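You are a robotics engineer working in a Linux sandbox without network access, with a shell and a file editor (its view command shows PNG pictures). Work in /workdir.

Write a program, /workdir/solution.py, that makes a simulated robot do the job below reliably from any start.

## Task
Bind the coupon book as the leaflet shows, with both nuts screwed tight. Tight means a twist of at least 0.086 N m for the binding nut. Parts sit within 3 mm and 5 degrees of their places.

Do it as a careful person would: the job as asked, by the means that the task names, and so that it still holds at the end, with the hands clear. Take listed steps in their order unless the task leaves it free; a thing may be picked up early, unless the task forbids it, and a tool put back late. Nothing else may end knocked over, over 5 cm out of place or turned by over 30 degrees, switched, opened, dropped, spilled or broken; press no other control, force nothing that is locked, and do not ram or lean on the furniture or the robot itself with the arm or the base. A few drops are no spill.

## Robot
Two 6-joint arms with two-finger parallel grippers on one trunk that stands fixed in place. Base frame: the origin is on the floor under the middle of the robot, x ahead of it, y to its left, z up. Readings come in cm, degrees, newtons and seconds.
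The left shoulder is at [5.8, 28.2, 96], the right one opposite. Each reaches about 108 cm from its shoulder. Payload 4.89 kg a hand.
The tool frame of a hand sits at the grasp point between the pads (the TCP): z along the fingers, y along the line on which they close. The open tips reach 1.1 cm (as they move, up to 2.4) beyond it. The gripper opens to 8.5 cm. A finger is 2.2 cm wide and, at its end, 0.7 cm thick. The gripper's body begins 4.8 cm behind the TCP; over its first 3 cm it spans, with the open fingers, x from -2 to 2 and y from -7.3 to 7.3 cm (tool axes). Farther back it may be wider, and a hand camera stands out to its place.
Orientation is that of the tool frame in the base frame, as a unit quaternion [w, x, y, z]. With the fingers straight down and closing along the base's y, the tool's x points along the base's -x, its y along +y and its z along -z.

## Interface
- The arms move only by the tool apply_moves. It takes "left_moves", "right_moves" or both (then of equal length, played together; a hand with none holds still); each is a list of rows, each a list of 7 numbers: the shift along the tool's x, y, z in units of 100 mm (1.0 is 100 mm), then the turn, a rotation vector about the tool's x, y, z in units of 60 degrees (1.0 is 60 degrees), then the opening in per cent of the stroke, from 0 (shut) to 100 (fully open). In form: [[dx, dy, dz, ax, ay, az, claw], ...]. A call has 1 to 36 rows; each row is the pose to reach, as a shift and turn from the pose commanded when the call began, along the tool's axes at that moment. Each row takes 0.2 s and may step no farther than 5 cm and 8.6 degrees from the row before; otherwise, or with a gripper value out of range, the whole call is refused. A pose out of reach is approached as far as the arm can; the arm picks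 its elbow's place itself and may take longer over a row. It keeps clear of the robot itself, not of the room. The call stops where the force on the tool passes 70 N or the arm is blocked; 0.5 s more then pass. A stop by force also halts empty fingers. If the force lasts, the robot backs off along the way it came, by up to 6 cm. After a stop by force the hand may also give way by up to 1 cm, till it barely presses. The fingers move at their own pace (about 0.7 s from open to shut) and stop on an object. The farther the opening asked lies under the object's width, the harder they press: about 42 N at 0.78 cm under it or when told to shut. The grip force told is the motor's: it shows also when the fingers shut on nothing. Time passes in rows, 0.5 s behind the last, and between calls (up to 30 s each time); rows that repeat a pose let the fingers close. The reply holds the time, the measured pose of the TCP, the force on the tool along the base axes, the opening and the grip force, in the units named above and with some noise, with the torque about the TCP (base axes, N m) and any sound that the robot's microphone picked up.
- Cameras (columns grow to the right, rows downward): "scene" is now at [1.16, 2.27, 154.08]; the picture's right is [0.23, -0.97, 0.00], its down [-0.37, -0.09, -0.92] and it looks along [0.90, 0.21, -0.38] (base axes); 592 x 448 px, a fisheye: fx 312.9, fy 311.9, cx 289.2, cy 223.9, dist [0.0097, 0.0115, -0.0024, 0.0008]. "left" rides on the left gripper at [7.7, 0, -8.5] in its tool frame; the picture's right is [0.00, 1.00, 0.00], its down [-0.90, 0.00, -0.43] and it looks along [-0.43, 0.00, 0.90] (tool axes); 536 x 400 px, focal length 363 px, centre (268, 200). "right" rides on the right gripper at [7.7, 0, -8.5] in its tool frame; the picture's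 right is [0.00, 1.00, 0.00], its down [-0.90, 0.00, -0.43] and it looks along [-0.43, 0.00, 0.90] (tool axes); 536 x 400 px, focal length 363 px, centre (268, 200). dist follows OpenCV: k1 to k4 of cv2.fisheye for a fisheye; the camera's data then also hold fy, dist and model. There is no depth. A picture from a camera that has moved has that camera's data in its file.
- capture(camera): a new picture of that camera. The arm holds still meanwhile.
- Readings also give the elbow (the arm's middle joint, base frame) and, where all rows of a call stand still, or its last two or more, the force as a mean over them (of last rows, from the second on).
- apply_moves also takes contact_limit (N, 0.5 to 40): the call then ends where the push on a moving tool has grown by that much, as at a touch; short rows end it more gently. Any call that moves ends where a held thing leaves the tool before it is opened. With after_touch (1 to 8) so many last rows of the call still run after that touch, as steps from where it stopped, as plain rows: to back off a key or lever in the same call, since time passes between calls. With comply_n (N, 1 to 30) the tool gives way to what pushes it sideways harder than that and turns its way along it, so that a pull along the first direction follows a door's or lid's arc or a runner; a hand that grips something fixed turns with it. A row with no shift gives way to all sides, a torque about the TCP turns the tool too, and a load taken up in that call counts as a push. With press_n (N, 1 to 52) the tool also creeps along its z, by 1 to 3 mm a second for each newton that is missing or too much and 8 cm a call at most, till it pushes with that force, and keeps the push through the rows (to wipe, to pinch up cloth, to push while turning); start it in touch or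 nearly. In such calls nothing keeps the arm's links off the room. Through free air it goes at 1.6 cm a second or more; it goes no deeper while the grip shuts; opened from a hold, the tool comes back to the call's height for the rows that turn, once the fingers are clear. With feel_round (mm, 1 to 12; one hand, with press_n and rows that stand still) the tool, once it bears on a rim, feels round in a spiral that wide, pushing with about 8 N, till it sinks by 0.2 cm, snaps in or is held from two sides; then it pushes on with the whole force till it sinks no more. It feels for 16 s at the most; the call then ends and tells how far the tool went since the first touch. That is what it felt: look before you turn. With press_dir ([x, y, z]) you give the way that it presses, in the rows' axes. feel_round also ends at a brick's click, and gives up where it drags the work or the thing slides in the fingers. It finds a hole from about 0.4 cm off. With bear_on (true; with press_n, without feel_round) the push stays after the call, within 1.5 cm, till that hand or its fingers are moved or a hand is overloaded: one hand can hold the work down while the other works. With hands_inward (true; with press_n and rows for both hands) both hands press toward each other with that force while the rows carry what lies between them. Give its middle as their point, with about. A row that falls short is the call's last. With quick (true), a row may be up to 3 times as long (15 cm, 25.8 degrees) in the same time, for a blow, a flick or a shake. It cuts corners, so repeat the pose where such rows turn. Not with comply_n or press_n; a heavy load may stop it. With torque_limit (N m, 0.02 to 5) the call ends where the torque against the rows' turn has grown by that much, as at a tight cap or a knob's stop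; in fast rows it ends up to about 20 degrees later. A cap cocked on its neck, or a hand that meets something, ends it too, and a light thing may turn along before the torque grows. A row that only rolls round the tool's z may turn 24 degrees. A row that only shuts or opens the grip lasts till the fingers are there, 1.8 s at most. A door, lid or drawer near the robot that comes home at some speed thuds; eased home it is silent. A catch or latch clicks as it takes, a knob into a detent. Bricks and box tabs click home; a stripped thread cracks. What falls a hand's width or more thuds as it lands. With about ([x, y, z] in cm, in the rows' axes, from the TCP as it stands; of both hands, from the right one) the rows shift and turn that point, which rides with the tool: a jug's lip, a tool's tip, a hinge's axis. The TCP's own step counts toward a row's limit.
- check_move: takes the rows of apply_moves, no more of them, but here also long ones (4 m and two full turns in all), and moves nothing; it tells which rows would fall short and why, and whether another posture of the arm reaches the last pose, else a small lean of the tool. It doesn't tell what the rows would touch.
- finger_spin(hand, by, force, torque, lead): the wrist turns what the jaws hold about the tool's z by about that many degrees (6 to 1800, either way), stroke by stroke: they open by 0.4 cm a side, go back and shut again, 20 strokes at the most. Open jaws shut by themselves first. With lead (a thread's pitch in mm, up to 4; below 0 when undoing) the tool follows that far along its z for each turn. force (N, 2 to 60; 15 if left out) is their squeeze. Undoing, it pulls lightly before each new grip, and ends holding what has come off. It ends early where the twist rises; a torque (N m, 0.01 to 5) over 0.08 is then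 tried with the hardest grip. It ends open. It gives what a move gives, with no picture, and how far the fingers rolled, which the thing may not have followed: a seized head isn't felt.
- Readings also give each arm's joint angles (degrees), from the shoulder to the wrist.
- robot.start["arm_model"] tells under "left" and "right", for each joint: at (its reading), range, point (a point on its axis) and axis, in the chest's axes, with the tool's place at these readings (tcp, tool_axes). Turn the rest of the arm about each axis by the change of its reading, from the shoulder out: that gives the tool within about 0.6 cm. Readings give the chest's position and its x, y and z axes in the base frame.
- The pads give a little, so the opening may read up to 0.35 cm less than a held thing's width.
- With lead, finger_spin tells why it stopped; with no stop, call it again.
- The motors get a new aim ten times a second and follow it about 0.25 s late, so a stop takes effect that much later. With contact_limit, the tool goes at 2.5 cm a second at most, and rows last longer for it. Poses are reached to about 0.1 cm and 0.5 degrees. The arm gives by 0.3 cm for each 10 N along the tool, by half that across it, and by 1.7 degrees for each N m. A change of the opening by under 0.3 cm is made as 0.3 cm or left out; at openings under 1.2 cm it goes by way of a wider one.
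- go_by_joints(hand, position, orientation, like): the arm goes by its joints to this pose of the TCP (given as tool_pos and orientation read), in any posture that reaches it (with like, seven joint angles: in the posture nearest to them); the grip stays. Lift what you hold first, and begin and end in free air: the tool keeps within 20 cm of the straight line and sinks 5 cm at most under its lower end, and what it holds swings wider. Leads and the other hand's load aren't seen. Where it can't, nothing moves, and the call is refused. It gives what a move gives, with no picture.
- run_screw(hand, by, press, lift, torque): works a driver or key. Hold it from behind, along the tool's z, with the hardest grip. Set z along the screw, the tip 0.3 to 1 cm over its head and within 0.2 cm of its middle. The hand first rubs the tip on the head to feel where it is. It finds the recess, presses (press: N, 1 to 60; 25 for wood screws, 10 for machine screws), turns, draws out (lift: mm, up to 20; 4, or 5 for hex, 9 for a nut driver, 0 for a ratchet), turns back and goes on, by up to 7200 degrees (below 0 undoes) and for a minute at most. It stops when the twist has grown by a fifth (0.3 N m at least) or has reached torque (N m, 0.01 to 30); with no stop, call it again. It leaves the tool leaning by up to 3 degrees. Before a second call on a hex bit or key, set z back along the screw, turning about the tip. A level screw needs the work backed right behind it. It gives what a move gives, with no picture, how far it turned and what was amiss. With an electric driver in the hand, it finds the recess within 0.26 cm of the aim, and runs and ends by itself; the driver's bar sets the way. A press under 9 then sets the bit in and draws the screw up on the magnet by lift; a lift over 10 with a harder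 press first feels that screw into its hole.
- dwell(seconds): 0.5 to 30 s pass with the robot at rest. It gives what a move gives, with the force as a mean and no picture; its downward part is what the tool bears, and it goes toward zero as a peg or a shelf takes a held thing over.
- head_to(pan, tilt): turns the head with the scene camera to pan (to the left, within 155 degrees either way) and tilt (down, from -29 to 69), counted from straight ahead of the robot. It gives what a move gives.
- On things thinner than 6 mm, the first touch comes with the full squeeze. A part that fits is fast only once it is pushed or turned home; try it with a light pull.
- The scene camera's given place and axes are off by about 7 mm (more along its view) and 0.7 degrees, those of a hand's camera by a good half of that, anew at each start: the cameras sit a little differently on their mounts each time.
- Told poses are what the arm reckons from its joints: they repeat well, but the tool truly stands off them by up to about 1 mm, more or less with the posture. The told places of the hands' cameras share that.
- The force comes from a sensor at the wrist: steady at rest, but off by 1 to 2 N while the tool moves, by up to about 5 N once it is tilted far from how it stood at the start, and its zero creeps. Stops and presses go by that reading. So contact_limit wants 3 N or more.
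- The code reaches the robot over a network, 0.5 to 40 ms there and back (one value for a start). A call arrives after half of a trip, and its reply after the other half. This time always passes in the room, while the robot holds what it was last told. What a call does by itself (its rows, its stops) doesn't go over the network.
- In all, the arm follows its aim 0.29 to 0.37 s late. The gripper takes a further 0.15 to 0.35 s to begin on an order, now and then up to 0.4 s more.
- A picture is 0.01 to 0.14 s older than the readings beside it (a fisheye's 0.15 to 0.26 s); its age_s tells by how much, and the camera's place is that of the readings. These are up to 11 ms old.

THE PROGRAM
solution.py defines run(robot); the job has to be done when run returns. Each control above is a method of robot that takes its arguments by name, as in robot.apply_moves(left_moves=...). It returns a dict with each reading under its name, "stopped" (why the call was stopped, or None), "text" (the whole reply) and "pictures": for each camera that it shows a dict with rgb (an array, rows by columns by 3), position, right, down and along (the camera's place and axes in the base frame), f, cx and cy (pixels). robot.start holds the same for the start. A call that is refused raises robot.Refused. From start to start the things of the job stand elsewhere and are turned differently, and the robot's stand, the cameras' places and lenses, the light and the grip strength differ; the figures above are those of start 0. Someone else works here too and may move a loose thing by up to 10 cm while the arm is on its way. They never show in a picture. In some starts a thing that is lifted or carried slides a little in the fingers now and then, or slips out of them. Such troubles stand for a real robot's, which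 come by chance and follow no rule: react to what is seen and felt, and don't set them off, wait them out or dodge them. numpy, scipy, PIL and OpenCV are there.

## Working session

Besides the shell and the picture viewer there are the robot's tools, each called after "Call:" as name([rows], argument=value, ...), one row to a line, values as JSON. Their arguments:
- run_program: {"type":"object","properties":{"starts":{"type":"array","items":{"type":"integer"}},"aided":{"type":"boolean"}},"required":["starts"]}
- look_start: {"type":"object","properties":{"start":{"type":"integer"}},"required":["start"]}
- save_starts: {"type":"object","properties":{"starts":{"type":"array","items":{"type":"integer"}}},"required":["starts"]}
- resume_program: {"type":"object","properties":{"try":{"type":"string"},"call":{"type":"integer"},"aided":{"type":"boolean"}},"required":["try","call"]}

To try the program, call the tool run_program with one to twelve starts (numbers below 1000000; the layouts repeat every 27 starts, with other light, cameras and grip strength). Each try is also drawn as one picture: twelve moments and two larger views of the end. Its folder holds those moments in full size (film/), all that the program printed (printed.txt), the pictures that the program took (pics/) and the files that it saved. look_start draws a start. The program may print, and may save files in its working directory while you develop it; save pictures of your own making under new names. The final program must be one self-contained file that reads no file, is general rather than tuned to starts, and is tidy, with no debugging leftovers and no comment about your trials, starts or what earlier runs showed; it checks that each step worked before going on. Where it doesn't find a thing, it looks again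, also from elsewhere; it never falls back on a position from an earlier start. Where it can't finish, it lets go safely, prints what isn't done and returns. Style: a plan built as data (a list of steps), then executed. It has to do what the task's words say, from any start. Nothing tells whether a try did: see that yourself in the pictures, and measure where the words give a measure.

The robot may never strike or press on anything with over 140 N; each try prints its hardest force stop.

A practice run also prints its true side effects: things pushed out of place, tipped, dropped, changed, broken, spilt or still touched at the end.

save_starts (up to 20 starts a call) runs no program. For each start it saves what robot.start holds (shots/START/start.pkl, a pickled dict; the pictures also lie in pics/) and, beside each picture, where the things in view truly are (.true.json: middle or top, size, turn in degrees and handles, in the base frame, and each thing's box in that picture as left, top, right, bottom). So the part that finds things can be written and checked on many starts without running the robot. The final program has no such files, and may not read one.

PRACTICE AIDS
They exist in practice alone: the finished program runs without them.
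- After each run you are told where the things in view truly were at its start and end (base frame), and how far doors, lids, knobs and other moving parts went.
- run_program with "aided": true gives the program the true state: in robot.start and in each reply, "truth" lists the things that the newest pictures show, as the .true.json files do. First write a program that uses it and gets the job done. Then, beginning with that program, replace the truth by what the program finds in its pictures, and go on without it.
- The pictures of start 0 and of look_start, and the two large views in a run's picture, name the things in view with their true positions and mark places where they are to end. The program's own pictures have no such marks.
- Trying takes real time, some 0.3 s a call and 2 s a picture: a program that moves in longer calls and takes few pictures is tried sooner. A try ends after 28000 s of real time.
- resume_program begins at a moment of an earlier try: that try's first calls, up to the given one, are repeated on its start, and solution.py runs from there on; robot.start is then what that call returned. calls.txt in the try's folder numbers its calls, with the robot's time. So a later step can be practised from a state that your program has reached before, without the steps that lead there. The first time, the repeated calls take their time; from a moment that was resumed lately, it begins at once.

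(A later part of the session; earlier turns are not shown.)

View /workdir/v/a.png

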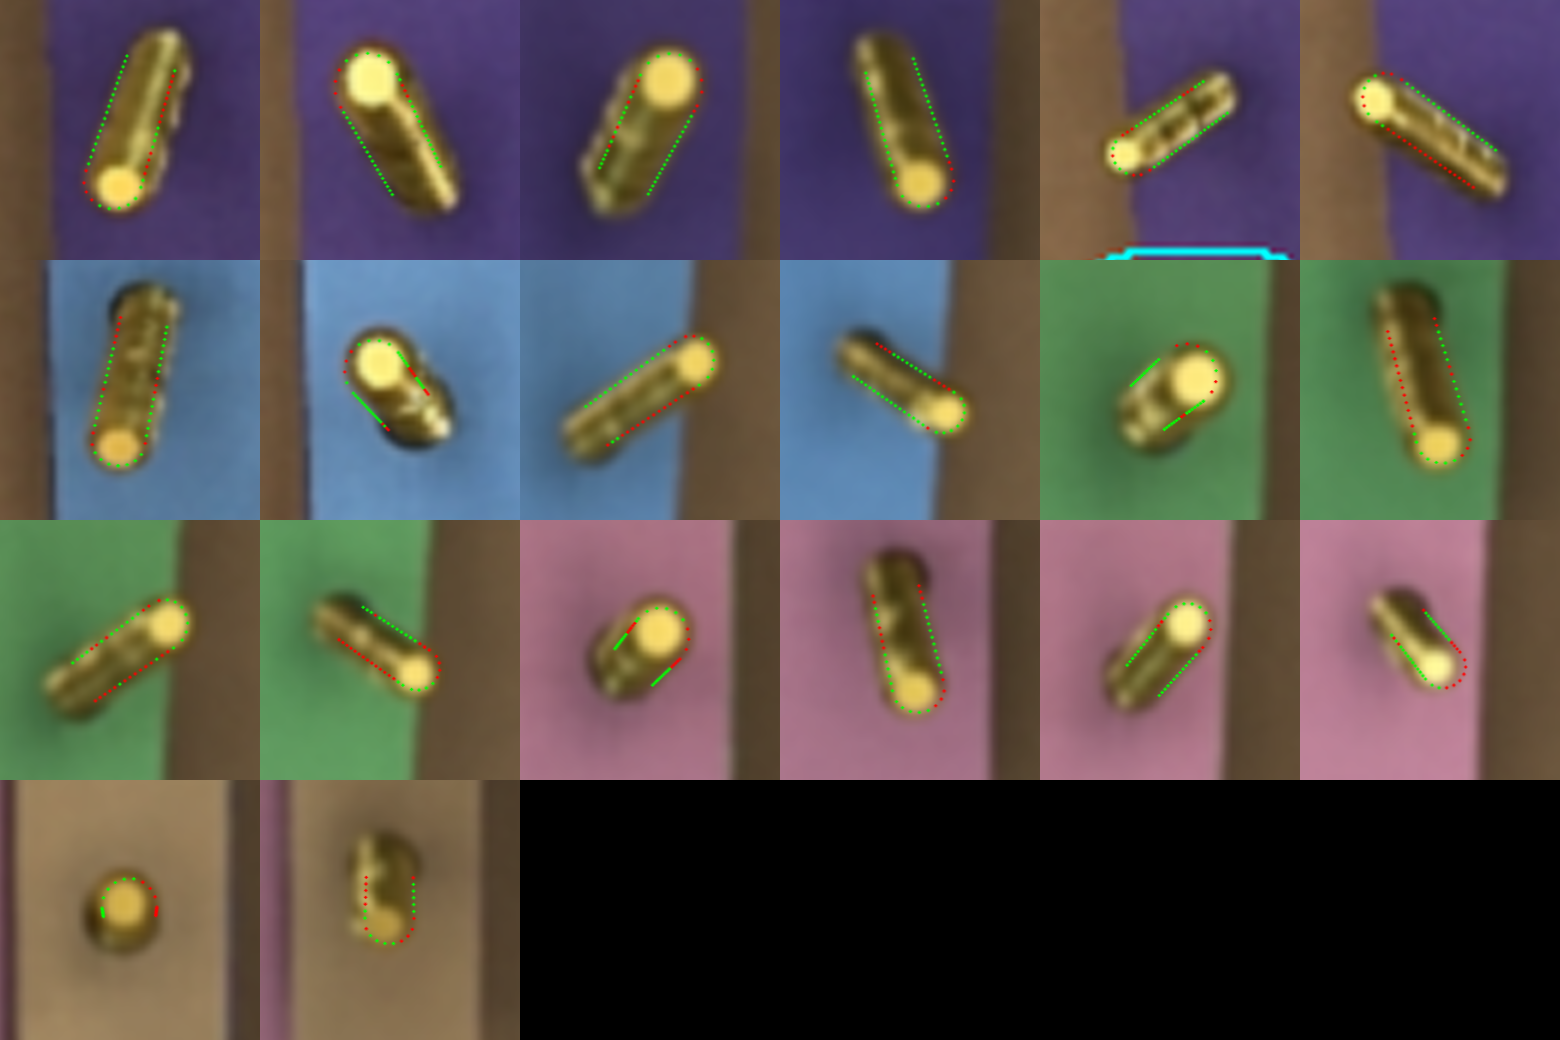

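```bash
cd /workdir && ls && cat build.sh && cat src/a_base.py
```

```text
__pycache__
build.sh
cal4.npy
cam.py
colstat.py
dev.py
dims.py
kin.py
lib0.py
mont.py
pics
runs
shots
solution.py
src
start0
t1.py
tab.py
v
x1.py
x2.py
#!/bin/bash
cd /workdir; cat src/*.py "$@" > solution.py; python3 -m py_compile solution.py
"""Bind the coupon book: stack the leaves on the posts, add the bar, screw both nuts tight.

Lengths are in cm, angles in degrees, poses are 4 x 4 matrices in the base frame.
"""
from dataclasses import dataclass
from itertools import combinations, product

import cv2
import numpy as np
from scipy.ndimage import map_coordinates
from scipy.optimize import least_squares
from scipy.spatial import ConvexHull
from scipy.spatial.transform import Rotation


class Trouble(Exception):
    """A step did not work out."""


# ---------------------------------------------------------------- geometry

UP = np.array([0.0, 0.0, 1.0])


def shift(x=0.0, y=0.0, z=0.0):
    pose = np.eye(4)
    pose[:3, 3] = x, y, z
    return pose


def turn(x=0.0, y=0.0, z=0.0):
    pose = np.eye(4)
    pose[:3, :3] = Rotation.from_rotvec([x, y, z], degrees=True).as_matrix()
    return pose


def from_six(six):
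    return shift(*six[:3]) @ turn(*six[3:])


def to_six(pose):
    return np.r_[pose[:3, 3], Rotation.from_matrix(pose[:3, :3]).as_rotvec(degrees=True)]


def inverse(pose):
    return np.linalg.inv(pose)


def carry(pose, points):
    return np.asarray(points, float) @ pose[:3, :3].T + pose[:3, 3]


def placed(pose, position):
    """The same orientation at another position."""
    return shift(*(position - pose[:3, 3])) @ pose


def unit(vectors):
    return vectors / np.maximum(np.linalg.norm(vectors, axis=-1, keepdims=True), 1e-9)


def angle_between(a, b):
    return np.degrees(np.arccos(np.clip(unit(a) @ unit(b), -1, 1)))


def swing(a, b):
    """The least turn that takes direction a to direction b."""
    return turn(*unit(np.cross(a, b)) * angle_between(a, b))


def yaw_of(pose):
    return np.degrees(np.arctan2(pose[1, 0], pose[0, 0]))


def slope_of(pose):
    return angle_between(pose[:3, 2], UP)


def levelled(pose, z):
    return shift(pose[0, 3], pose[1, 3], z) @ turn(z=yaw_of(pose))


def box_points(xs, ys, zs):
    return np.array(list(product(xs, ys, zs)), float)


# ---------------------------------------------------------------- the arms

DOWN = turn(y=180)
STROKE = 8.55
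FULL_STRETCH = 81.0
WRIST_LENGTH = 24.2


def tool_turn(yaw, tilt=0.0, roll=0.0):
    """Fingers down and the camera on the side opposite to yaw; tilt leans the wrist away from the camera."""
    return turn(z=yaw) @ turn(roll, tilt) @ DOWN


def tool_angles(pose):
    lean = swing(-UP, pose[:3, 2])
    yaw = yaw_of(inverse(lean) @ pose @ DOWN)
    roll, tilt = to_six(turn(z=-yaw) @ lean @ turn(z=yaw))[3:5]
    return np.array([yaw, tilt, roll])


def tip_reach(opening):
    """How far the finger tips stand out beyond the TCP: they swing on links of 5.7 cm."""
    sine = 0.643 - (8.5 - opening) / 11.4
    return 1.13 + 5.7 * (np.sqrt(1 - sine ** 2) - 0.766)


def finger_points(opening):
    """Points on the finger whose pad lies on the +y side of the tool."""
    pad, tip = opening / 2, tip_reach(opening)
    across = np.linspace(-1.1, 1.1, 5)
    return np.vstack([box_points(across, (pad, pad + 0.7), (tip, tip - 0.6, tip - 1.2)),
                      box_points(across, (pad, pad + 1.3), (tip - 1.8, tip - 2.7)),
                      box_points((-1.5, 1.5), (pad, pad + 2.2), (tip - 3.7,)),
                      box_points((-2.0, 2.0), (pad, pad + 3.1), (-4.8,))])


def hand_points(opening):
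    finger = finger_points(opening)
    body = box_points((-3.8, 0, 3.8), (-6.0, 0, 6.0), (-7.8, -14.0))
    camera = box_points((6.0, 10.0), (-2.5, 2.5), (-7.3, -11.0))
    return np.vstack([finger, finger * [1, -1, 1], body, camera])


class Arm:
    """One arm, moved by poses in the base frame."""

    def __init__(self, robot, name):
        self.robot, self.name = robot, name
        self.side = 1 if name == "left" else -1
        self.shoulder = np.add(robot.start["arm_model"][name]["point"][0], robot.start["chest position"])
        self.note(robot.start)
        self.aim = self.pose
        self.asked = STROKE
        self.eye = inverse(self.pose) @ told_pose(robot.start["pictures"][name])
        self.mount = np.eye(4)
        self.load = None

    def note(self, reply):
        w, x, y, z = reply[self.name + "_orientation"]
        self.pose = shift(*reply[self.name + "_tool_pos"])
        self.pose[:3, :3] = Rotation.from_quat([x, y, z, w]).as_matrix()
        self.opening = reply[self.name + "_grip_width"]
        self.squeeze = reply[self.name + "_grasp_force"]
        self.force = np.array(reply[self.name + "_wrist_force"])
        self.moment = np.array(reply[self.name + "_moment"])
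        self.reply = reply

    def stretch(self, pose):
        """The span of upper arm and forearm that a tool pose needs."""
        wrist = pose[:3, 3] - WRIST_LENGTH * pose[:3, 2] - self.shoulder
        heading = np.arctan2(wrist[1], wrist[0]) + self.side * np.arcsin(13.3 / np.hypot(*wrist[:2]))
        across = np.array([-np.sin(heading), np.cos(heading), 0.0])
        span = wrist - 10.0 * unit(np.cross(pose[:3, 2], across))
        return np.linalg.norm(span - across * (span @ across))

    def reaches(self, pose, spare=0.0):
        return self.stretch(pose) <= FULL_STRETCH - spare and abs(tool_angles(pose)[0]) < 136

    def drawn_in(self, pose):
        """The pose itself, or the nearest one toward the shoulder that the arm can reach."""
        while self.stretch(pose) > FULL_STRETCH + 0.4:
            pose = shift(*0.3 * unit((self.shoulder - pose[:3, 3]) * [1, 1, 0])) @ pose
        return pose

    def follow(self, poses, **options):
        """Run through poses in one call; True if something stopped the hand."""
        claw = float(np.clip(100 * self.asked / STROKE, 0, 100))
        rows = [(to_six(inverse(self.aim) @ pose) / [10, 10, 10, 60, 60, 60]).tolist() + [claw]
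                for pose in poses]
        self.note(self.robot.apply_moves(**{self.name + "_moves": rows}, **options))
        stopped = self.reply["stopped"] is not None
        off = to_six(inverse(poses[-1]) @ self.pose)
        if stopped or options.get("press_n") or np.linalg.norm(off[:3]) > 1.0:
            self.aim = self.pose
        else:
            self.aim = poses[-1] @ from_six(off * (0.3 if np.linalg.norm(self.force) < 3 else 0.0))
        return stopped

    def line(self, start, goal, step):
        angles = tool_angles(start)
        way, turning = goal[:3, 3] - start[:3, 3], tool_angles(goal) - angles
        count = int(max(np.linalg.norm(way) / step, np.abs(turning).sum() / 7.5)) + 1
        return [self.drawn_in(shift(*start[:3, 3] + way * t) @ tool_turn(*angles + turning * t))
                for t in np.arange(1, count + 1) / count]

    def move(self, *goals, step=3.0, settle=2, **options):
        """Go along straight lines through the goals; True if something stopped the hand."""
        poses = []
        for goal in goals:
            poses += self.line(poses[-1] if poses else self.aim, goal, step)
        poses += poses[-1:] * settle
        for first in range(0, len(poses), 22):
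            if self.follow(poses[first:first + 22], **options):
                return True
        return False

    def feel(self, goal, force=4.0, step=0.4):
        """Go gently to the goal; True if the hand touched something on the way."""
        return self.move(goal, step=step, contact_limit=force)

    def set_fingers(self, opening):
        self.asked = min(opening, STROKE)
        self.follow([self.aim] * 4)

    def aimed(self, orientation, point, seen_at):
        """The tool pose with this orientation whose camera has the point at seen_at (right, down, along)."""
        orientation = placed(orientation, np.zeros(3))
        return placed(orientation, point - carry(orientation @ self.eye @ self.mount, seen_at))

    def look(self):
        picture = self.robot.capture(camera=self.name)["pictures"][self.name]
        return View(picture, self.mount, self.pose, self.opening, self.load)
```

```bash
cd /workdir && cat src/b_vision.py
```

```text
# ---------------------------------------------------------------- pictures

BOARD_HUE = np.array([0.20, -0.26])


def told_pose(picture):
    pose = shift(*picture["position"])
    pose[:3, :3] = np.array([picture["right"], picture["down"], picture["along"]]).T
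    return pose


def hue_of(rgb):
    """Red and blue against green, on a log scale: the same in light and shade."""
    logs = np.log(np.maximum(rgb, 0) + 6)
    return logs[..., ::2] - logs[..., 1:2]


class View:
    """A hand camera's picture, with the colour cast taken out and the hand's own fingers masked."""

    def __init__(self, picture, mount, tool, opening, load=None):
        self.told, self.tool = told_pose(picture), tool
        self.set_mount(mount)
        self.focal, self.centre = picture["f"], np.array([picture["cx"], picture["cy"]])
        self.rgb = cv2.GaussianBlur(np.asarray(picture["rgb"], np.float32), (0, 0), 0.7)
        hue = hue_of(self.rgb)
        self.light = np.log(self.rgb + 6).mean(axis=2)
        brown = (np.abs(hue - BOARD_HUE).max(axis=2) < 0.15) & (self.light > 3.8)
        cast = np.median(hue[brown], axis=0) - BOARD_HUE if brown.mean() > 0.1 else 0.0
        self.hue = (hue - cast).astype(np.float32)
        self.free = np.zeros(self.light.shape, np.uint8)
        self.free[3:-3, 3:-3] = 1
        for side in (1, -1):
            self.hide(carry(tool, finger_points(opening) * [1, side, 1]))
        self.free_of_fingers = self.free.copy()
        self.held = load[0] if load else None
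        if load:
            self.hide(carry(tool @ load[1], load[0].corners))

    def set_mount(self, mount):
        self.pose = self.told @ mount
        self.to_camera = inverse(self.pose)

    def project(self, points):
        seen = carry(self.to_camera, points)
        return seen[..., :2] / np.maximum(seen[..., 2:], 1.0) * self.focal + self.centre

    def scale_at(self, point):
        """Pixels to the cm."""
        return self.focal / max(carry(self.to_camera, point)[2], 1.0)

    def on_plane(self, pixels, z):
        rays = np.insert((np.asarray(pixels, float) - self.centre) / self.focal, 2, 1.0, axis=-1)
        rays = rays @ self.pose[:3, :3].T
        return self.pose[:3, 3] + rays * (z - self.pose[2, 3]) / np.minimum(rays[..., 2:], -0.3)

    def hide(self, points):
        hull = cv2.convexHull(np.round(self.project(points)).astype(np.int32))
        cv2.fillConvexPoly(self.free, hull, 0)
        cv2.polylines(self.free, [hull], True, 0, 9)

    def shows(self, pixels, thing=None):
        free = self.free_of_fingers if thing is self.held else self.free
        return sample(free, pixels, order=0) > 0

    def likeness(self, hue, spread=0.16):
        return np.exp(-((self.hue - np.float32(hue)) ** 2).sum(axis=2) / (2 * spread ** 2))

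    def from_above(self, image, z, cell):
        """The image laid onto the level plane z; also the x and y of its first cell."""
        rows, columns = self.light.shape
        corners = self.on_plane([(0, 0), (columns, 0), (0, rows), (columns, rows)], z)[:, :2]
        low = np.maximum(corners.min(axis=0), self.pose[:2, 3] - 45)
        high = np.minimum(corners.max(axis=0), self.pose[:2, 3] + 45)
        x, y = np.meshgrid(np.arange(low[0], high[0], cell), np.arange(low[1], high[1], cell))
        pixels = self.project(np.dstack([x, y, np.full_like(x, z)])).astype(np.float32)
        return cv2.remap(image.astype(np.float32), pixels, None, cv2.INTER_LINEAR), low


def sample(image, pixels, order=1):
    where = [pixels[..., 1], pixels[..., 0]]
    if image.ndim == 2:
        return map_coordinates(image, where, order=order)
    return np.stack([map_coordinates(image[..., k], where, order=order) for k in range(image.shape[2])], -1)


# ---------------------------------------------------------------- the parts

HOLES = np.array([[0.0, 5.0, 0.0], [0.0, -5.0, 0.0]])
HOLE_RADIUS = 0.3
POST_RADIUS, POST_HEIGHT = 0.2, 2.5


class Plate:
    """A flat part. Its frame lies on its top face, midway between the holes, with x toward the spine."""

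    def __init__(self, name, hue, spine, fore, half, thick, tab=None, punched=True):
        self.name, self.hue, self.thick, self.tab, self.punched = name, hue, thick, tab, punched
        self.spine, self.fore, self.half = spine, fore, half
        outline = [(-fore, -half), (spine, -half), (spine, half), (-fore, half)]
        if tab is not None:
            outline += [(-fore, tab + 1.5), (-fore - 0.8, tab + 1.5), (-fore - 0.8, tab - 1.5), (-fore, tab - 1.5)]
        self.outline = np.insert(np.array(outline), 2, 0.0, axis=1)
        self.corners = np.vstack([self.outline, self.outline - thick * UP])
        self.middle = np.array([(spine - fore) / 2, 0.0, -thick / 2])
        points, normals = [], []
        for a, b in zip(self.outline, np.roll(self.outline, -1, axis=0)):
            length = np.linalg.norm(b - a)
            for along in np.linspace(0.3, length - 0.3, int(length / 0.4)):
                points.append(a + unit(b - a) * along)
                normals.append(np.cross(unit(b - a), UP))
        self.on_hole = np.arange(len(points) + 32 * punched) >= len(points)
        for hole, angle in product(HOLES[:2 * punched], np.arange(16) * np.pi / 8):
            outward = np.array([np.cos(angle), np.sin(angle), 0.0])
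            points.append(hole + HOLE_RADIUS * outward)
            normals.append(-outward)
        self.points, self.normals = np.array(points), np.array(normals)

    def fore_at(self, y):
        return self.fore + (0.8 if self.tab is not None and abs(y - self.tab) < 2.6 else 0.0)

    def likeness(self, view):
        return view.likeness(self.hue)

    def contour(self, eye, reach):
        """Edge points and their outward directions; a side that faces the eye blurs its edge."""
        facing = (unit(eye - self.points) * self.normals).sum(axis=1)
        use = ((reach > 0.2) | (facing * self.thick < 0.025)) & ((reach < 0.35) | ~self.on_hole)
        return self.points[use], self.normals[use], np.cross(UP, self.normals[use])

    def template(self, yaw, cell):
        """+1 on the part, -1 round it and in its holes, as seen from above."""
        size = int(9.5 / cell)
        x, y = np.meshgrid(*[np.arange(-size, size + 1) * cell] * 2)
        local = carry(turn(z=-yaw), np.dstack([x, y, 0 * x]))
        inside = np.zeros(x.shape, np.uint8)
        corners = np.round((carry(turn(z=yaw), self.outline)[:, :2] / cell + size) * 16).astype(np.int32)
        cv2.fillPoly(inside, [corners], 1, shift=4)
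        band = cv2.dilate(inside, np.ones((5, 5), np.uint8)) - inside
        weights = inside / inside.sum() - band / band.sum()
        in_hole = np.hypot(local[..., 0], np.abs(local[..., 1]) - HOLES[0, 1]) < HOLE_RADIUS
        weights[in_hole] -= 0.15 / in_hole.sum()
        return weights.astype(np.float32)

    def guesses(self, view, z, cell=0.25):
        """The places on the level plane z that look most like the part."""
        likeness = self.likeness(view) * view.free
        if likeness.sum() < 500:
            return []
        image, corner = view.from_above(likeness - 0.3 * view.free, z, cell)
        yaws = np.arange(0, 360, 5)
        scores = np.array([cv2.filter2D(image, -1, self.template(yaw, cell), borderType=cv2.BORDER_CONSTANT)
                           for yaw in yaws])
        found = []
        while len(found) < 4 and scores.max() > 0.35:
            k, row, column = np.unravel_index(scores.argmax(), scores.shape)
            found.append(shift(*corner + cell * np.array([column, row]), z) @ turn(z=yaws[k]))
            alike = np.abs((yaws - yaws[k] + 180) % 360 - 180) < 90
            scores[alike, max(row - 20, 0):row + 20, max(column - 20, 0):column + 20] = 0
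        return found


class Bar(Plate):
    """The bar has the hue of board and table; it is told by its two dark holes."""

    def likeness(self, view):
        return view.likeness(self.hue, 0.12) * (view.light > 3.7)

    def guesses(self, view, z, cell=0.08):
        light, corner = view.from_above(view.light, z, cell)
        wood, _ = view.from_above(self.likeness(view) * view.free, z, cell)
        ring = np.zeros((17, 17), np.uint8)
        cv2.circle(ring, (8, 8), 7, 1)
        depth = cv2.erode(light, ring) - cv2.blur(light, (3, 3))
        dark = (depth > 0.25) & (cv2.filter2D(wood, -1, ring / ring.sum()) > 0.6)
        centres = cv2.connectedComponentsWithStats(dark.astype(np.uint8))[3][1:] * cell + corner
        return [shift(*(a + b) / 2, z) @ turn(z=np.degrees(np.arctan2(*(b - a)[::-1])) - 90)
                for a, b in combinations(centres, 2) if abs(np.linalg.norm(b - a) - 10) < 0.5]


class Posts:
    """The two posts, bare above the given height, in the back cover's frame."""

    def __init__(self, covered):
        self.heights = np.arange(POST_HEIGHT - 0.1, covered + 0.1, -0.12)

    def likeness(self, view):
        return brassiness(view)

    def contour(self, eye, reach):
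        points, normals, tangents = [], [], []
        for hole in HOLES:
            away = unit((hole - eye) * [1, 1, 0])
            aside = np.cross(UP, away)
            for side, height in product((aside, -aside), self.heights):
                points.append(hole + POST_RADIUS * side + height * UP)
                normals.append(side)
                tangents.append(UP)
            for angle in np.radians(np.arange(-70, 71, 20)):
                normals.append(away * np.cos(angle) + aside * np.sin(angle))
                points.append(hole + POST_RADIUS * normals[-1] + (POST_HEIGHT - 0.05) * UP)
                tangents.append(np.cross(UP, normals[-1]))
        return np.array(points), np.array(normals), np.array(tangents)


def brassiness(view):
    return np.clip((-0.36 - view.hue[..., 1]) / 0.2, 0, 1) * (view.hue[..., 0] > -0.12)


PURPLE = (0.21, 0.67)
BACK = Plate("back cover", PURPLE, 0.9, 4.9, 7.6, 0.3, punched=False)
BLUE = Plate("blue coupon", (-0.36, 0.31), 0.8, 4.1, 7.4, 0.2, tab=-5.4)
GREEN = Plate("green coupon", (-0.46, -0.43), 0.8, 4.1, 7.4, 0.2, tab=-1.8)
YELLOW = Plate("yellow coupon", (0.09, -0.85), 0.8, 4.1, 7.4, 0.2, tab=1.8)
PINK = Plate("pink coupon", (0.38, 0.19), 0.8, 4.1, 7.4, 0.2, tab=5.4)
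FRONT = Plate("front cover", PURPLE, 0.9, 4.2, 7.6, 0.3)
BAR = Bar("binding bar", (0.18, -0.28), 0.8, 0.8, 7.4, 0.9)


# ---------------------------------------------------------------- fitting the parts to pictures

@dataclass
class Edges:
    """Points of a part (in its own frame) and the edges that one picture has for them."""
    view: View
    points: np.ndarray
    pixels: np.ndarray
    across: np.ndarray
    sought: int

    def misses(self, pose):
        return ((self.view.project(carry(pose, self.points)) - self.pixels) * self.across).sum(axis=1)


def trace(thing, view, pose, reach):
    """Look across each expected edge, up to reach, for a sharp change that has the thing's colour inside."""
    points, normals, tangents = thing.contour(carry(inverse(pose), view.pose[:3, 3]), reach)
    pixels, outward, onward = (view.project(carry(pose, points + 0.01 * way)) for way in (0, normals, tangents))
    across = unit(onward - pixels)[:, ::-1] * [1, -1]
    across *= np.sign(((outward - pixels) * across).sum(axis=1))[:, None]
    shown = view.shows(pixels, thing)
    points, pixels, across = points[shown], pixels[shown], across[shown]
    image, likeness = view.rgb, thing.likeness(view)
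    span = max(reach * view.scale_at(pose[:3, 3]), 2.5)
    steps = np.arange(-span - 0.5, span + 0.6, 0.5)
    lines = pixels[:, None] + steps[:, None] * across[:, None]
    change = sample(image, lines + 0.5 * across[:, None]) - sample(image, lines - 0.5 * across[:, None])
    slope = np.linalg.norm(change, axis=-1)
    inner = sample(likeness, lines - 2.5 * across[:, None])
    score = slope * np.minimum(inner * 2, 1) * np.exp(-0.5 * (steps / span) ** 2)
    peak = (slope[:, 1:-1] >= slope[:, :-2]) & (slope[:, 1:-1] > slope[:, 2:])
    score = score[:, 1:-1] * peak
    row, best = np.arange(len(points)), score.argmax(axis=1)
    before, top, after = (slope[row, best + k] for k in range(3))
    fine = 0.25 * (before - after) / np.minimum(before - 2 * top + after, -1e-6)
    found = pixels + (steps[best + 1] + fine)[:, None] * across
    good = score[row, best] > 4.0
    return Edges(view, points[good], found[good], across[good], len(points))


@dataclass
class Fit:
    pose: np.ndarray
    edges: list

    @property
    def matched(self):
        return sum(int((np.abs(e.misses(self.pose)) < 0.9).sum()) for e in self.edges)

    @property
    def quality(self):
        """The share of the edges in view that lie where the pose puts them."""
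        return self.matched / max(sum(e.sought for e in self.edges), 40)


LYING = (5.0, 5.0, 0.1, 0.3, 0.3, 30.0)
ANYHOW = (5.0, 5.0, 1.0, 10.0, 10.0, 30.0)


def fit(thing, views, guess, doubt=LYING, reaches=(0.5, 0.3, 0.15, 0.08)):
    """Move the guess till the thing's edges lie on those of the views; doubt is how far it may be off."""
    six = np.zeros(6)
    for reach in reaches:
        edges = [trace(thing, view, guess @ from_six(six), reach) for view in views]

        def misses(trial):
            pose = guess @ from_six(trial)
            return np.concatenate([e.misses(pose) for e in edges])

        six = settle(misses, six, np.array(doubt), softness=0.4 + 4 * reach)
    return Fit(guess @ from_six(six), edges)


def settle(misses, start, doubt, softness):
    """Least squares that discounts stray edges and keeps the unknowns near zero as far as they are in doubt."""
    def residuals(trial):
        off = misses(trial)
        return np.r_[np.sign(off) * softness * np.sqrt(np.log1p((off / softness) ** 2)), 0.7 * trial / doubt]

    return least_squares(residuals, start, method="lm", max_nfev=12 * len(start), xtol=1e-4, ftol=1e-4).x
```

```bash
cd /workdir && cat x2.py && cat dev.py && cat mont.py
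```

```text
def aimed(arm, orientation, point, seen_at):
    camera = orientation @ arm.eye @ arm.mount
    return placed(orientation, point - carry(camera, seen_at))

def calibrate(arm, plate, pose):
    s=arm.side; views=[]
    for yaw, lean, seen in [(90*s,(-25*s,0),(0,-2,19)),(0,(0,0),(0,-2.5,17)),(-90*s,(0,0),(0,-2,19)),(90*s,(-15*s,0),(-7*s,-4,27))]:
        g=aimed(arm,tool_turn(yaw,lean),carry(pose,plate.middle),seen); print('stretch',round(arm.stretch(g),1))
        arm.move(g,step=4.5); views.append(arm.look())
    fits=[fit(plate,[v],pose,ANYHOW,(0.9,0.5,0.3,0.15,0.08)) for v in views]
    edges=[f.edges[0] for f in fits]; print([round(f.quality,2) for f in fits])
    def misses(t):
        for v in views: v.set_mount(from_six(t[:6]))
        return np.concatenate([e.misses(pose@from_six(t[6:])) for e in edges])
    t=settle(misses,np.zeros(12),np.r_[.3,.3,.3,.4,.4,.4,5,5,1,.1,.1,30],3.0)
    print(t.round(3),np.abs(misses(t)).mean())
    arm.mount=from_six(t[:6]); return pose@from_six(t[6:])

def grip_on(plate,end,tilt,offset,depth):
    fore=plate.fore_at(-end*offset); width=plate.spine+fore
    t=np.radians(max(tilt,.1)); sunk=depth-plate.thick/2
    middle=(min(sunk/np.tan(t),2.2/np.cos(t)-sunk*np.tan(t))-sunk*np.tan(t))/2
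    return shift(plate.spine-width/2,-end*(offset+middle),-depth)@turn(x=end*tilt)@tool_turn(-90*end)@shift(1.1,0,-tip_reach(width)),width

def run(robot):
    np.set_printoptions(precision=3,suppress=True,linewidth=150)
    L,R=arms=[Arm(robot,n) for n in ('left','right')]
    park=lambda a: a.move(shift(0,0,max(0,88-a.aim[2,3]))@a.aim,shift(55,42*a.side,98)@tool_turn(90*a.side),step=4.5)
    for a in arms: park(a)
    b=np.array([78.7,-9.8,0])
    P={BACK:shift(80.7,-9.8,74.9),BLUE:shift(78.35,11.7,75.7),YELLOW:shift(69.5,11.7,75.7),FRONT:shift(87.15,11.7,75.8),GREEN:shift(69.45,-31.3,75.7),PINK:shift(78.3,-31.3,75.7),BAR:shift(86.7,-27.8,75.5)@turn(z=-26)}
    P[YELLOW]=calibrate(L,YELLOW,P[YELLOW]); P[GREEN]=calibrate(R,GREEN,P[GREEN])
    book={}
    for a in arms:
        park(L if a is R else R)
        a.move(aimed(a,tool_turn(90*a.side,(-15*a.side,0)),carry(P[BACK],BACK.middle),(0,-2,17)))
        f=fit(BACK,[a.look()],P[BACK]); book[a]=f.pose; print('book',to_six(f.pose),f.quality)
    park(R); h=0
    for plate,a,err in [(BLUE,L,0),(GREEN,R,0),(YELLOW,L,0),(PINK,R,0),(FRONT,L,0),(BAR,R,0)]:
        end=-a.side
        G,w=grip_on(plate,end,15,1.8,plate.thick+(.6 if plate is not BAR else -.15))
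        a.asked=w+1.3
        a.move(shift(0,0,5)@P[plate]@G); f=fit(plate,[a.look()],P[plate]); P[plate]=f.pose; print(plate.name,to_six(f.pose),f.quality)
        a.move(shift(0,0,1.5)@P[plate]@G,settle=0); print(' touch',a.feel(P[plate]@G))
        a.set_fingers(w-.5); print(' grip',a.opening,a.squeeze)
        a.load=(plate,inverse(G))
        a.move(shift(0,0,5)@a.aim,step=1.5); v=a.look(); f=fit(plate,[v],a.pose@inverse(G),ANYHOW); held=inverse(a.pose)@f.pose
        print(' held',to_six(G@held),f.quality); a.load=(plate,held)
        B=book[a]; place=B@inverse(held)
        a.move(aimed(a,place@shift(*[0,0,0]) if 0 else placed(place,np.zeros(3)),carry(B,[0,0,2]),(-7.2*a.side*(1 if plate is not BAR else .6),-3.7,19.5))); v=a.look()
        print(' view',to_six(inverse(place)@a.pose))
        hover=B@shift(0,0,2.5+.3+plate.thick)@inverse(held)
        a.move(shift(0,0,2)@hover,hover,step=1.5); v=a.look(); f=fit(plate,[v],a.pose@held,ANYHOW)
        print(' hover',carry(inverse(B)@f.pose,HOLES)-HOLES,f.quality)
        low=B@shift(0,0,h+plate.thick+(.75 if plate is not BAR else .08))@inverse(held)
        print(' touch',a.feel(low,step=.2),a.force); v=a.look(); f=fit(plate,[v],a.pose@held,ANYHOW)
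        print(' low',carry(inverse(B)@f.pose,HOLES)-HOLES,f.quality,to_six(inverse(a.pose@held)@f.pose))
        a.set_fingers(w+1); a.load=None; a.move(shift(0,0,5)@a.aim,step=1.5); h+=plate.thick
        f=fit(plate,[a.look()],B@shift(0,0,h),ANYHOW); print(' rest',to_six(inverse(B)@f.pose),f.quality)
        park(a)
import glob,json,pickle,sys,time
exec(''.join(open(f).read() for f in sorted(glob.glob('/workdir/src/*.py'))))
np.set_printoptions(precision=2,suppress=True,linewidth=170)
def loadview(f,opening=8.5,mount=np.eye(4),load=None,eye=None):
    c=json.load(open(f[:-3]+'json')); c['rgb']=cv2.imread(f)[...,::-1].copy()
    if eye is None:
        eye=np.eye(4); eye[:3,:3]=np.array([[0,1,0],[-.9028,0,-.4302],[-.4302,0,.9028]]).T; eye[:3,3]=7.76,0,-8.5
    return View(c,mount,told_pose(c)@inverse(eye),opening,load)
def draw(v,fits=(),s=1):
    im=np.clip(v.rgb,0,255).astype(np.uint8)[...,::-1].copy()
    im[(cv2.morphologyEx(v.free,cv2.MORPH_GRADIENT,np.ones((2,2),np.uint8))>0)]=(255,255,0)
    im=cv2.resize(im,None,fx=s,fy=s,interpolation=cv2.INTER_CUBIC)
    for f in fits:
        for e in f.edges:
            if e.view is not v: continue
            for p,m in zip(v.project(carry(f.pose,e.points)),e.misses(f.pose)):
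                cv2.circle(im,tuple(np.round(((p+.5)*s-.5)*16).astype(int)),16,(0,255,0) if abs(m)<.9 else (0,0,255),-1,cv2.LINE_AA,4)
    return im
def grid(ims,cols,out='/workdir/v/a.png'):
    ims=list(ims); ims+=[ims[0]*0]*(-len(ims)%cols)
    cv2.imwrite(out,np.vstack([np.hstack(ims[i:i+cols]) for i in range(0,len(ims),cols)]))
def truth(s):
    th={}
    for k in (s%27,s%27+27):
        for c in ['scene','left','right']:
            try: d=json.load(open(f'/workdir/shots/{k}/pics/000_{c}.true.json'))
            except: continue
            for t in d['things']: th.setdefault((t['name'],tuple(np.round(t['centre'][:2]))),t)
    return list(th.values())
PL=[BACK,BLUE,GREEN,YELLOW,PINK,FRONT,BAR]
def truepose(s,p):
    T={t['name']:t for t in truth(s)}
    if p is BACK: return shift(*np.add(T['blue coupon']['centre'],[4.4,-21.5,-.7]))
    t=T[p.name]; return shift(*t['centre'][:2],(74.6 if p is BAR else 75.5)+p.thick)@turn(z=t['yaw']+90)@shift((p.fore_at(p.tab or 0)-p.spine)/2)
def eyes(s):
    st=pickle.load(open(f'/workdir/shots/{s}/start.pkl','rb'))
    class R: start=st
    return {h:Arm(R,h).eye for h in ('left','right')}
import sys,glob
from PIL import Image,ImageDraw
def mont(files,out,cols=3,scale=1,rot=False):
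    ims=[Image.open(f).convert('RGB') for f in files]
    if rot: ims=[m.rotate(180) for m in ims]
    w=int(max(m.width for m in ims)*scale);h=int(max(m.height for m in ims)*scale)
    W=Image.new('RGB',(w*cols,h*((len(ims)+cols-1)//cols)))
    for i,m in enumerate(ims):
        m=m.resize((int(m.width*scale),int(m.height*scale)),Image.LANCZOS)
        ImageDraw.Draw(m).text((3,3),files[i].split('/')[-1],fill=(255,255,0))
        W.paste(m,(w*(i%cols),h*(i//cols)))
    W.save(out)
if __name__=='__main__':
    a=sys.argv
    mont(a[5:],a[1],int(a[2]),float(a[3]),a[4]=='r')
```

View /workdir/start0/pics/000_scene.png

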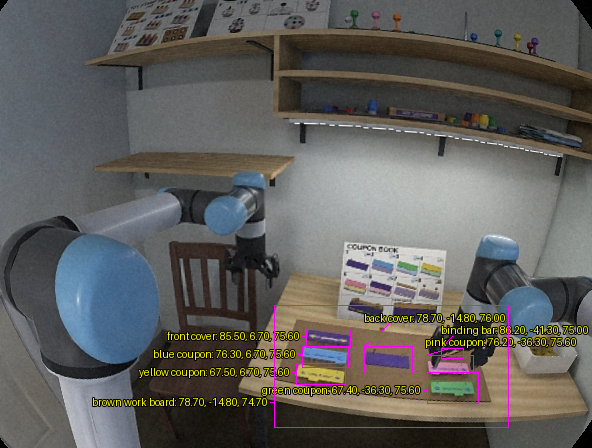

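```bash
cd /workdir && ls runs runs/010_start4 runs/010_start4/pics | head -120 && cat runs/010_start4/printed.txt && cat shots/4/pics/000_scene.true.json | head -c 3000; nproc
```

```text
runs:
002_start1
004_start0
005_start1
006_start1
007_start4
008_start0
008_start10
008_start15
008_start5
008_start7
009_start0
009_start10
009_start12
009_start15
009_start18
009_start2
009_start20
009_start21
009_start26
009_start5
009_start7
009_start9
010_start4

runs/010_start4:
calls.txt
film
film.png
pics
printed.txt
solution.py

runs/010_start4/pics:
000_left.json
000_left.png
000_right.json
000_right.png
000_scene.json
000_scene.png
005_left.json
005_left.png
008_left.json
008_left.png
010_left.json
010_left.png
014_left.json
014_left.png
016_right.json
016_right.png
019_right.json
019_right.png
021_right.json
021_right.png
025_right.json
025_right.png
029_left.json
029_left.png
033_right.json
033_right.png
037_left.json
037_left.png
043_left.json
043_left.png
045_left.json
045_left.png
048_left.json
048_left.png
050_left.json
050_left.png
054_left.json
054_left.png
058_right.json
058_right.png
064_right.json
064_right.png
067_right.json
067_right.png
069_right.json
069_right.png
072_right.json
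072_right.png
075_right.json
075_right.png
079_left.json
079_left.png
085_left.json
085_left.png
087_left.json
087_left.png
090_left.json
090_left.png
092_left.json
092_left.png
096_left.json
096_left.png
100_right.json
100_right.png
105_right.json
105_right.png
108_right.json
108_right.png
110_right.json
110_right.png
112_right.json
112_right.png
116_right.json
116_right.png
119_left.json
119_left.png
125_left.json
125_left.png
127_left.json
127_left.png
130_left.json
130_left.png
132_left.json
132_left.png
135_left.json
135_left.png
stretch 53.1
stretch 61.2
stretch 59.7
stretch 50.8
[1.0, 1.0, 1.0, 1.0]
[-0.026  0.072  0.219 -0.379  0.092  0.012 -0.047  0.045  0.168  0.017 -0.013 -0.001] 0.1403081223129881
stretch 51.8
stretch 55.2
stretch 53.2
stretch 47.9
[1.0, 1.0, 0.99, 1.0]
[ 0.03  -0.145  0.214  0.137 -0.115 -0.166  0.08   0.056 -0.057 -0.082 -0.053 -0.12 ] 0.2598406258770847
book [80.681 -9.774 75.044 -0.004  0.083  0.016] 1.0
book [80.74  -9.703 74.877 -0.002  0.05  -0.083] 1.0
blue coupon [78.283 11.759 75.867 -0.057  0.067 -0.002] 0.9917355371900827
 touch False
 grip 4.87 20.0
 held [ 0.004 -0.024 -0.018 -0.068  0.526  0.171] 1.0
 view [ -0.092   5.489 -10.664  -0.086   0.339  -0.063]
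 hover [[-0.008 -0.008  3.025]
 [-0.021 -0.008  2.988]] 0.9701492537313433
 touch False [0.2 0.2 0.9]
 low [[0.021 0.005 1.004]
 [0.009 0.005 0.953]] 0.9701492537313433 [-0.009  0.     0.     0.14   0.798 -0.021]
 rest [ 0.033  0.027  0.207 -0.064 -0.001 -0.02 ] 0.9834710743801653
green coupon [ 69.526 -31.251  75.645   0.085  -0.03   -0.1  ] 0.9915254237288136
 touch False
 grip 5.67 20.3
 held [ 0.014 -0.039 -0.018  0.111  1.76  -0.083] 0.9852941176470589
 view [ -0.54   -4.923 -11.022   0.226  -0.094   0.089]
 hover [[0.05  0.004 2.962]
 [0.042 0.004 2.972]] 0.9402985074626866
 touch False [-0.6  0.2  0.1]
 low [[ 0.061 -0.026  1.17 ]
 [ 0.052 -0.026  1.165]] 0.9848484848484849 [ 0.044  0.043  0.029  0.205 -0.156 -0.008]
 rest [ 0.036 -0.045  0.38   0.291 -0.149  0.046] 0.957983193277311
yellow coupon [69.486 11.763 75.86  -0.177 -0.002 -0.   ] 1.0
 touch False
 grip 5.67 20.4
 held [ 0.001 -0.015  0.019  0.195  3.052  0.068] 0.9852941176470589
 view [ -5.4     6.582 -11.18   -1.051  -0.324  -0.248]
 hover [[-5.134 -1.438  2.889]
 [-0.053 -0.047  2.612]] 0.1016949152542373
 touch False [0.6 0.2 0.5]
 low [[-0.641 -0.215  1.413]
 [-0.13  -0.177  0.708]] 0.13513513513513514 [-0.369 -0.188 -0.29   3.883  0.088  2.913]
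 rest [-1.059  0.144  0.595  0.091  0.001 -6.994] 0.025210084033613446
pink coupon [ 78.336 -31.247  75.654   0.127   0.007  -0.116] 1.0
 touch False
 grip 4.87 20.6
 held [ 0.023 -0.005 -0.032 -0.329  0.731  0.195] 1.0
 view [ -0.359  -5.41  -10.807   0.248  -0.212  -0.156]
 hover [[0.042 0.016 2.946]
 [0.015 0.016 2.999]] 0.9558823529411765
 touch False [-0.2  0.6  0.2]
 low [[ 0.012  0.001  1.547]
 [-0.017  0.001  1.587]] 0.9692307692307692 [-0.034  0.009  0.041  0.063 -0.201 -0.007]
 rest [-0.01  -0.015  0.57   0.463 -0.04   0.42 ] 0.9672131147540983
front cover [87.111 11.754 75.945  0.013  0.045 -0.015] 1.0
 touch False
 grip 5.08 22.5
 held [-0.025 -0.033 -0.022  0.136  0.362 -0.396] 0.9841269841269841
 view [-12.036  -2.059 -11.12   -0.071  -0.107  -0.124]
 hover [[ 0.02  -0.054  3.087]
 [ 0.    -0.054  3.103]] 0.09090909090909091
 touch False [-0.4 -0.4  0.5]
 low [[-0.253  0.007  1.843]
 [-0.255  0.007  1.854]] 0.05263157894736842 [-0.256 -0.     0.003 -0.006  0.018 -0.089]
 rest [-0.499 -0.598  1.09  -0.172 -0.07   0.03 ] 0.1282051282051282
binding bar [ 86.744 -27.723  75.494   0.072  -0.017 -26.071] 1.0
 touch False
 grip 1.6 22.3
 held [ 0.021 -0.002 -0.005  0.449 -0.097 -0.047] 1.0
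 view [ -0.853  -4.286 -10.616   0.118   0.153  -0.123]
 hover [[-0.038  0.003  3.716]
 [-0.031  0.003  3.688]] 1.0
 touch False [-0.4  0.1 -0.2]
 low [[-0.018 -0.013  2.097]
 [-0.014 -0.013  2.028]] 0.9464285714285714 [ 0.006 -0.008  0.026  0.243  1.767 -0.125]
 rest [-0.02  -0.025  1.494  0.772  0.347  0.173] 0.97
{"time_s": 0.0, "things": [{"name": "blue coupon", "centre": [76.3, 11.7, 75.6], "size": [14.8, 5.7, 0.2], "yaw": -90.0, "tilt": 0, "foot_top_z": [75.5, 75.7], "box": [194, 206, 237, 221]}, {"name": "green coupon", "centre": [67.4, -31.3, 75.6], "size": [14.8, 5.7, 0.2], "yaw": -90.0, "tilt": 0, "foot_top_z": [75.5, 75.7], "box": [321, 209, 366, 225]}, {"name": "yellow coupon", "centre": [67.5, 11.7, 75.6], "size": [14.8, 5.7, 0.2], "yaw": -90.0, "tilt": 0, "foot_top_z": [75.5, 75.7], "box": [193, 224, 238, 242]}, {"name": "pink coupon", "centre": [76.2, -31.3, 75.6], "size": [14.8, 5.7, 0.2], "yaw": -90.0, "tilt": 0, "foot_top_z": [75.5, 75.7], "box": [316, 192, 358, 209]}, {"name": "front cover", "centre": [85.5, 11.7, 75.6], "size": [15.2, 5.1, 0.3], "yaw": -90.0, "tilt": 0, "foot_top_z": [75.5, 75.8], "box": [194, 190, 237, 204]}, {"name": "binding bar", "centre": [86.7, -27.8, 75.0], "size": [14.8, 1.6, 0.9], "yaw": -116.0, "tilt": 0, "foot_top_z": [74.6, 75.5], "box": [303, 178, 340, 189]}, {"name": "binding nut", "centre": [67.2, -8.8, 75.2], "size": [1.9, 1.9, 1.2], "yaw": 77.0, "tilt": 0, "foot_top_z": [74.6, 75.8]}, {"name": "binding nut", "centre": [69.6, -4.1, 75.2], "size": [1.9, 1.9, 1.2], "yaw": -153.0, "tilt": 0, "foot_top_z": [74.6, 75.8]}, {"name": "back cover", "centre": [78.7, -9.8, 76.0], "size": [15.2, 5.8, 2.8], "yaw": -90.0, "tilt": 0, "foot_top_z": [74.6, 77.4], "box": [254, 193, 299, 213]}, {"name": "brown work board", "centre": [78.7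, -9.8, 74.7], "size": [70.0, 31.0, 1.5], "yaw": -90.0, "tilt": 0, "foot_top_z": [74.0, 75.5], "box": [176, 170, 384, 252]}]}2
```

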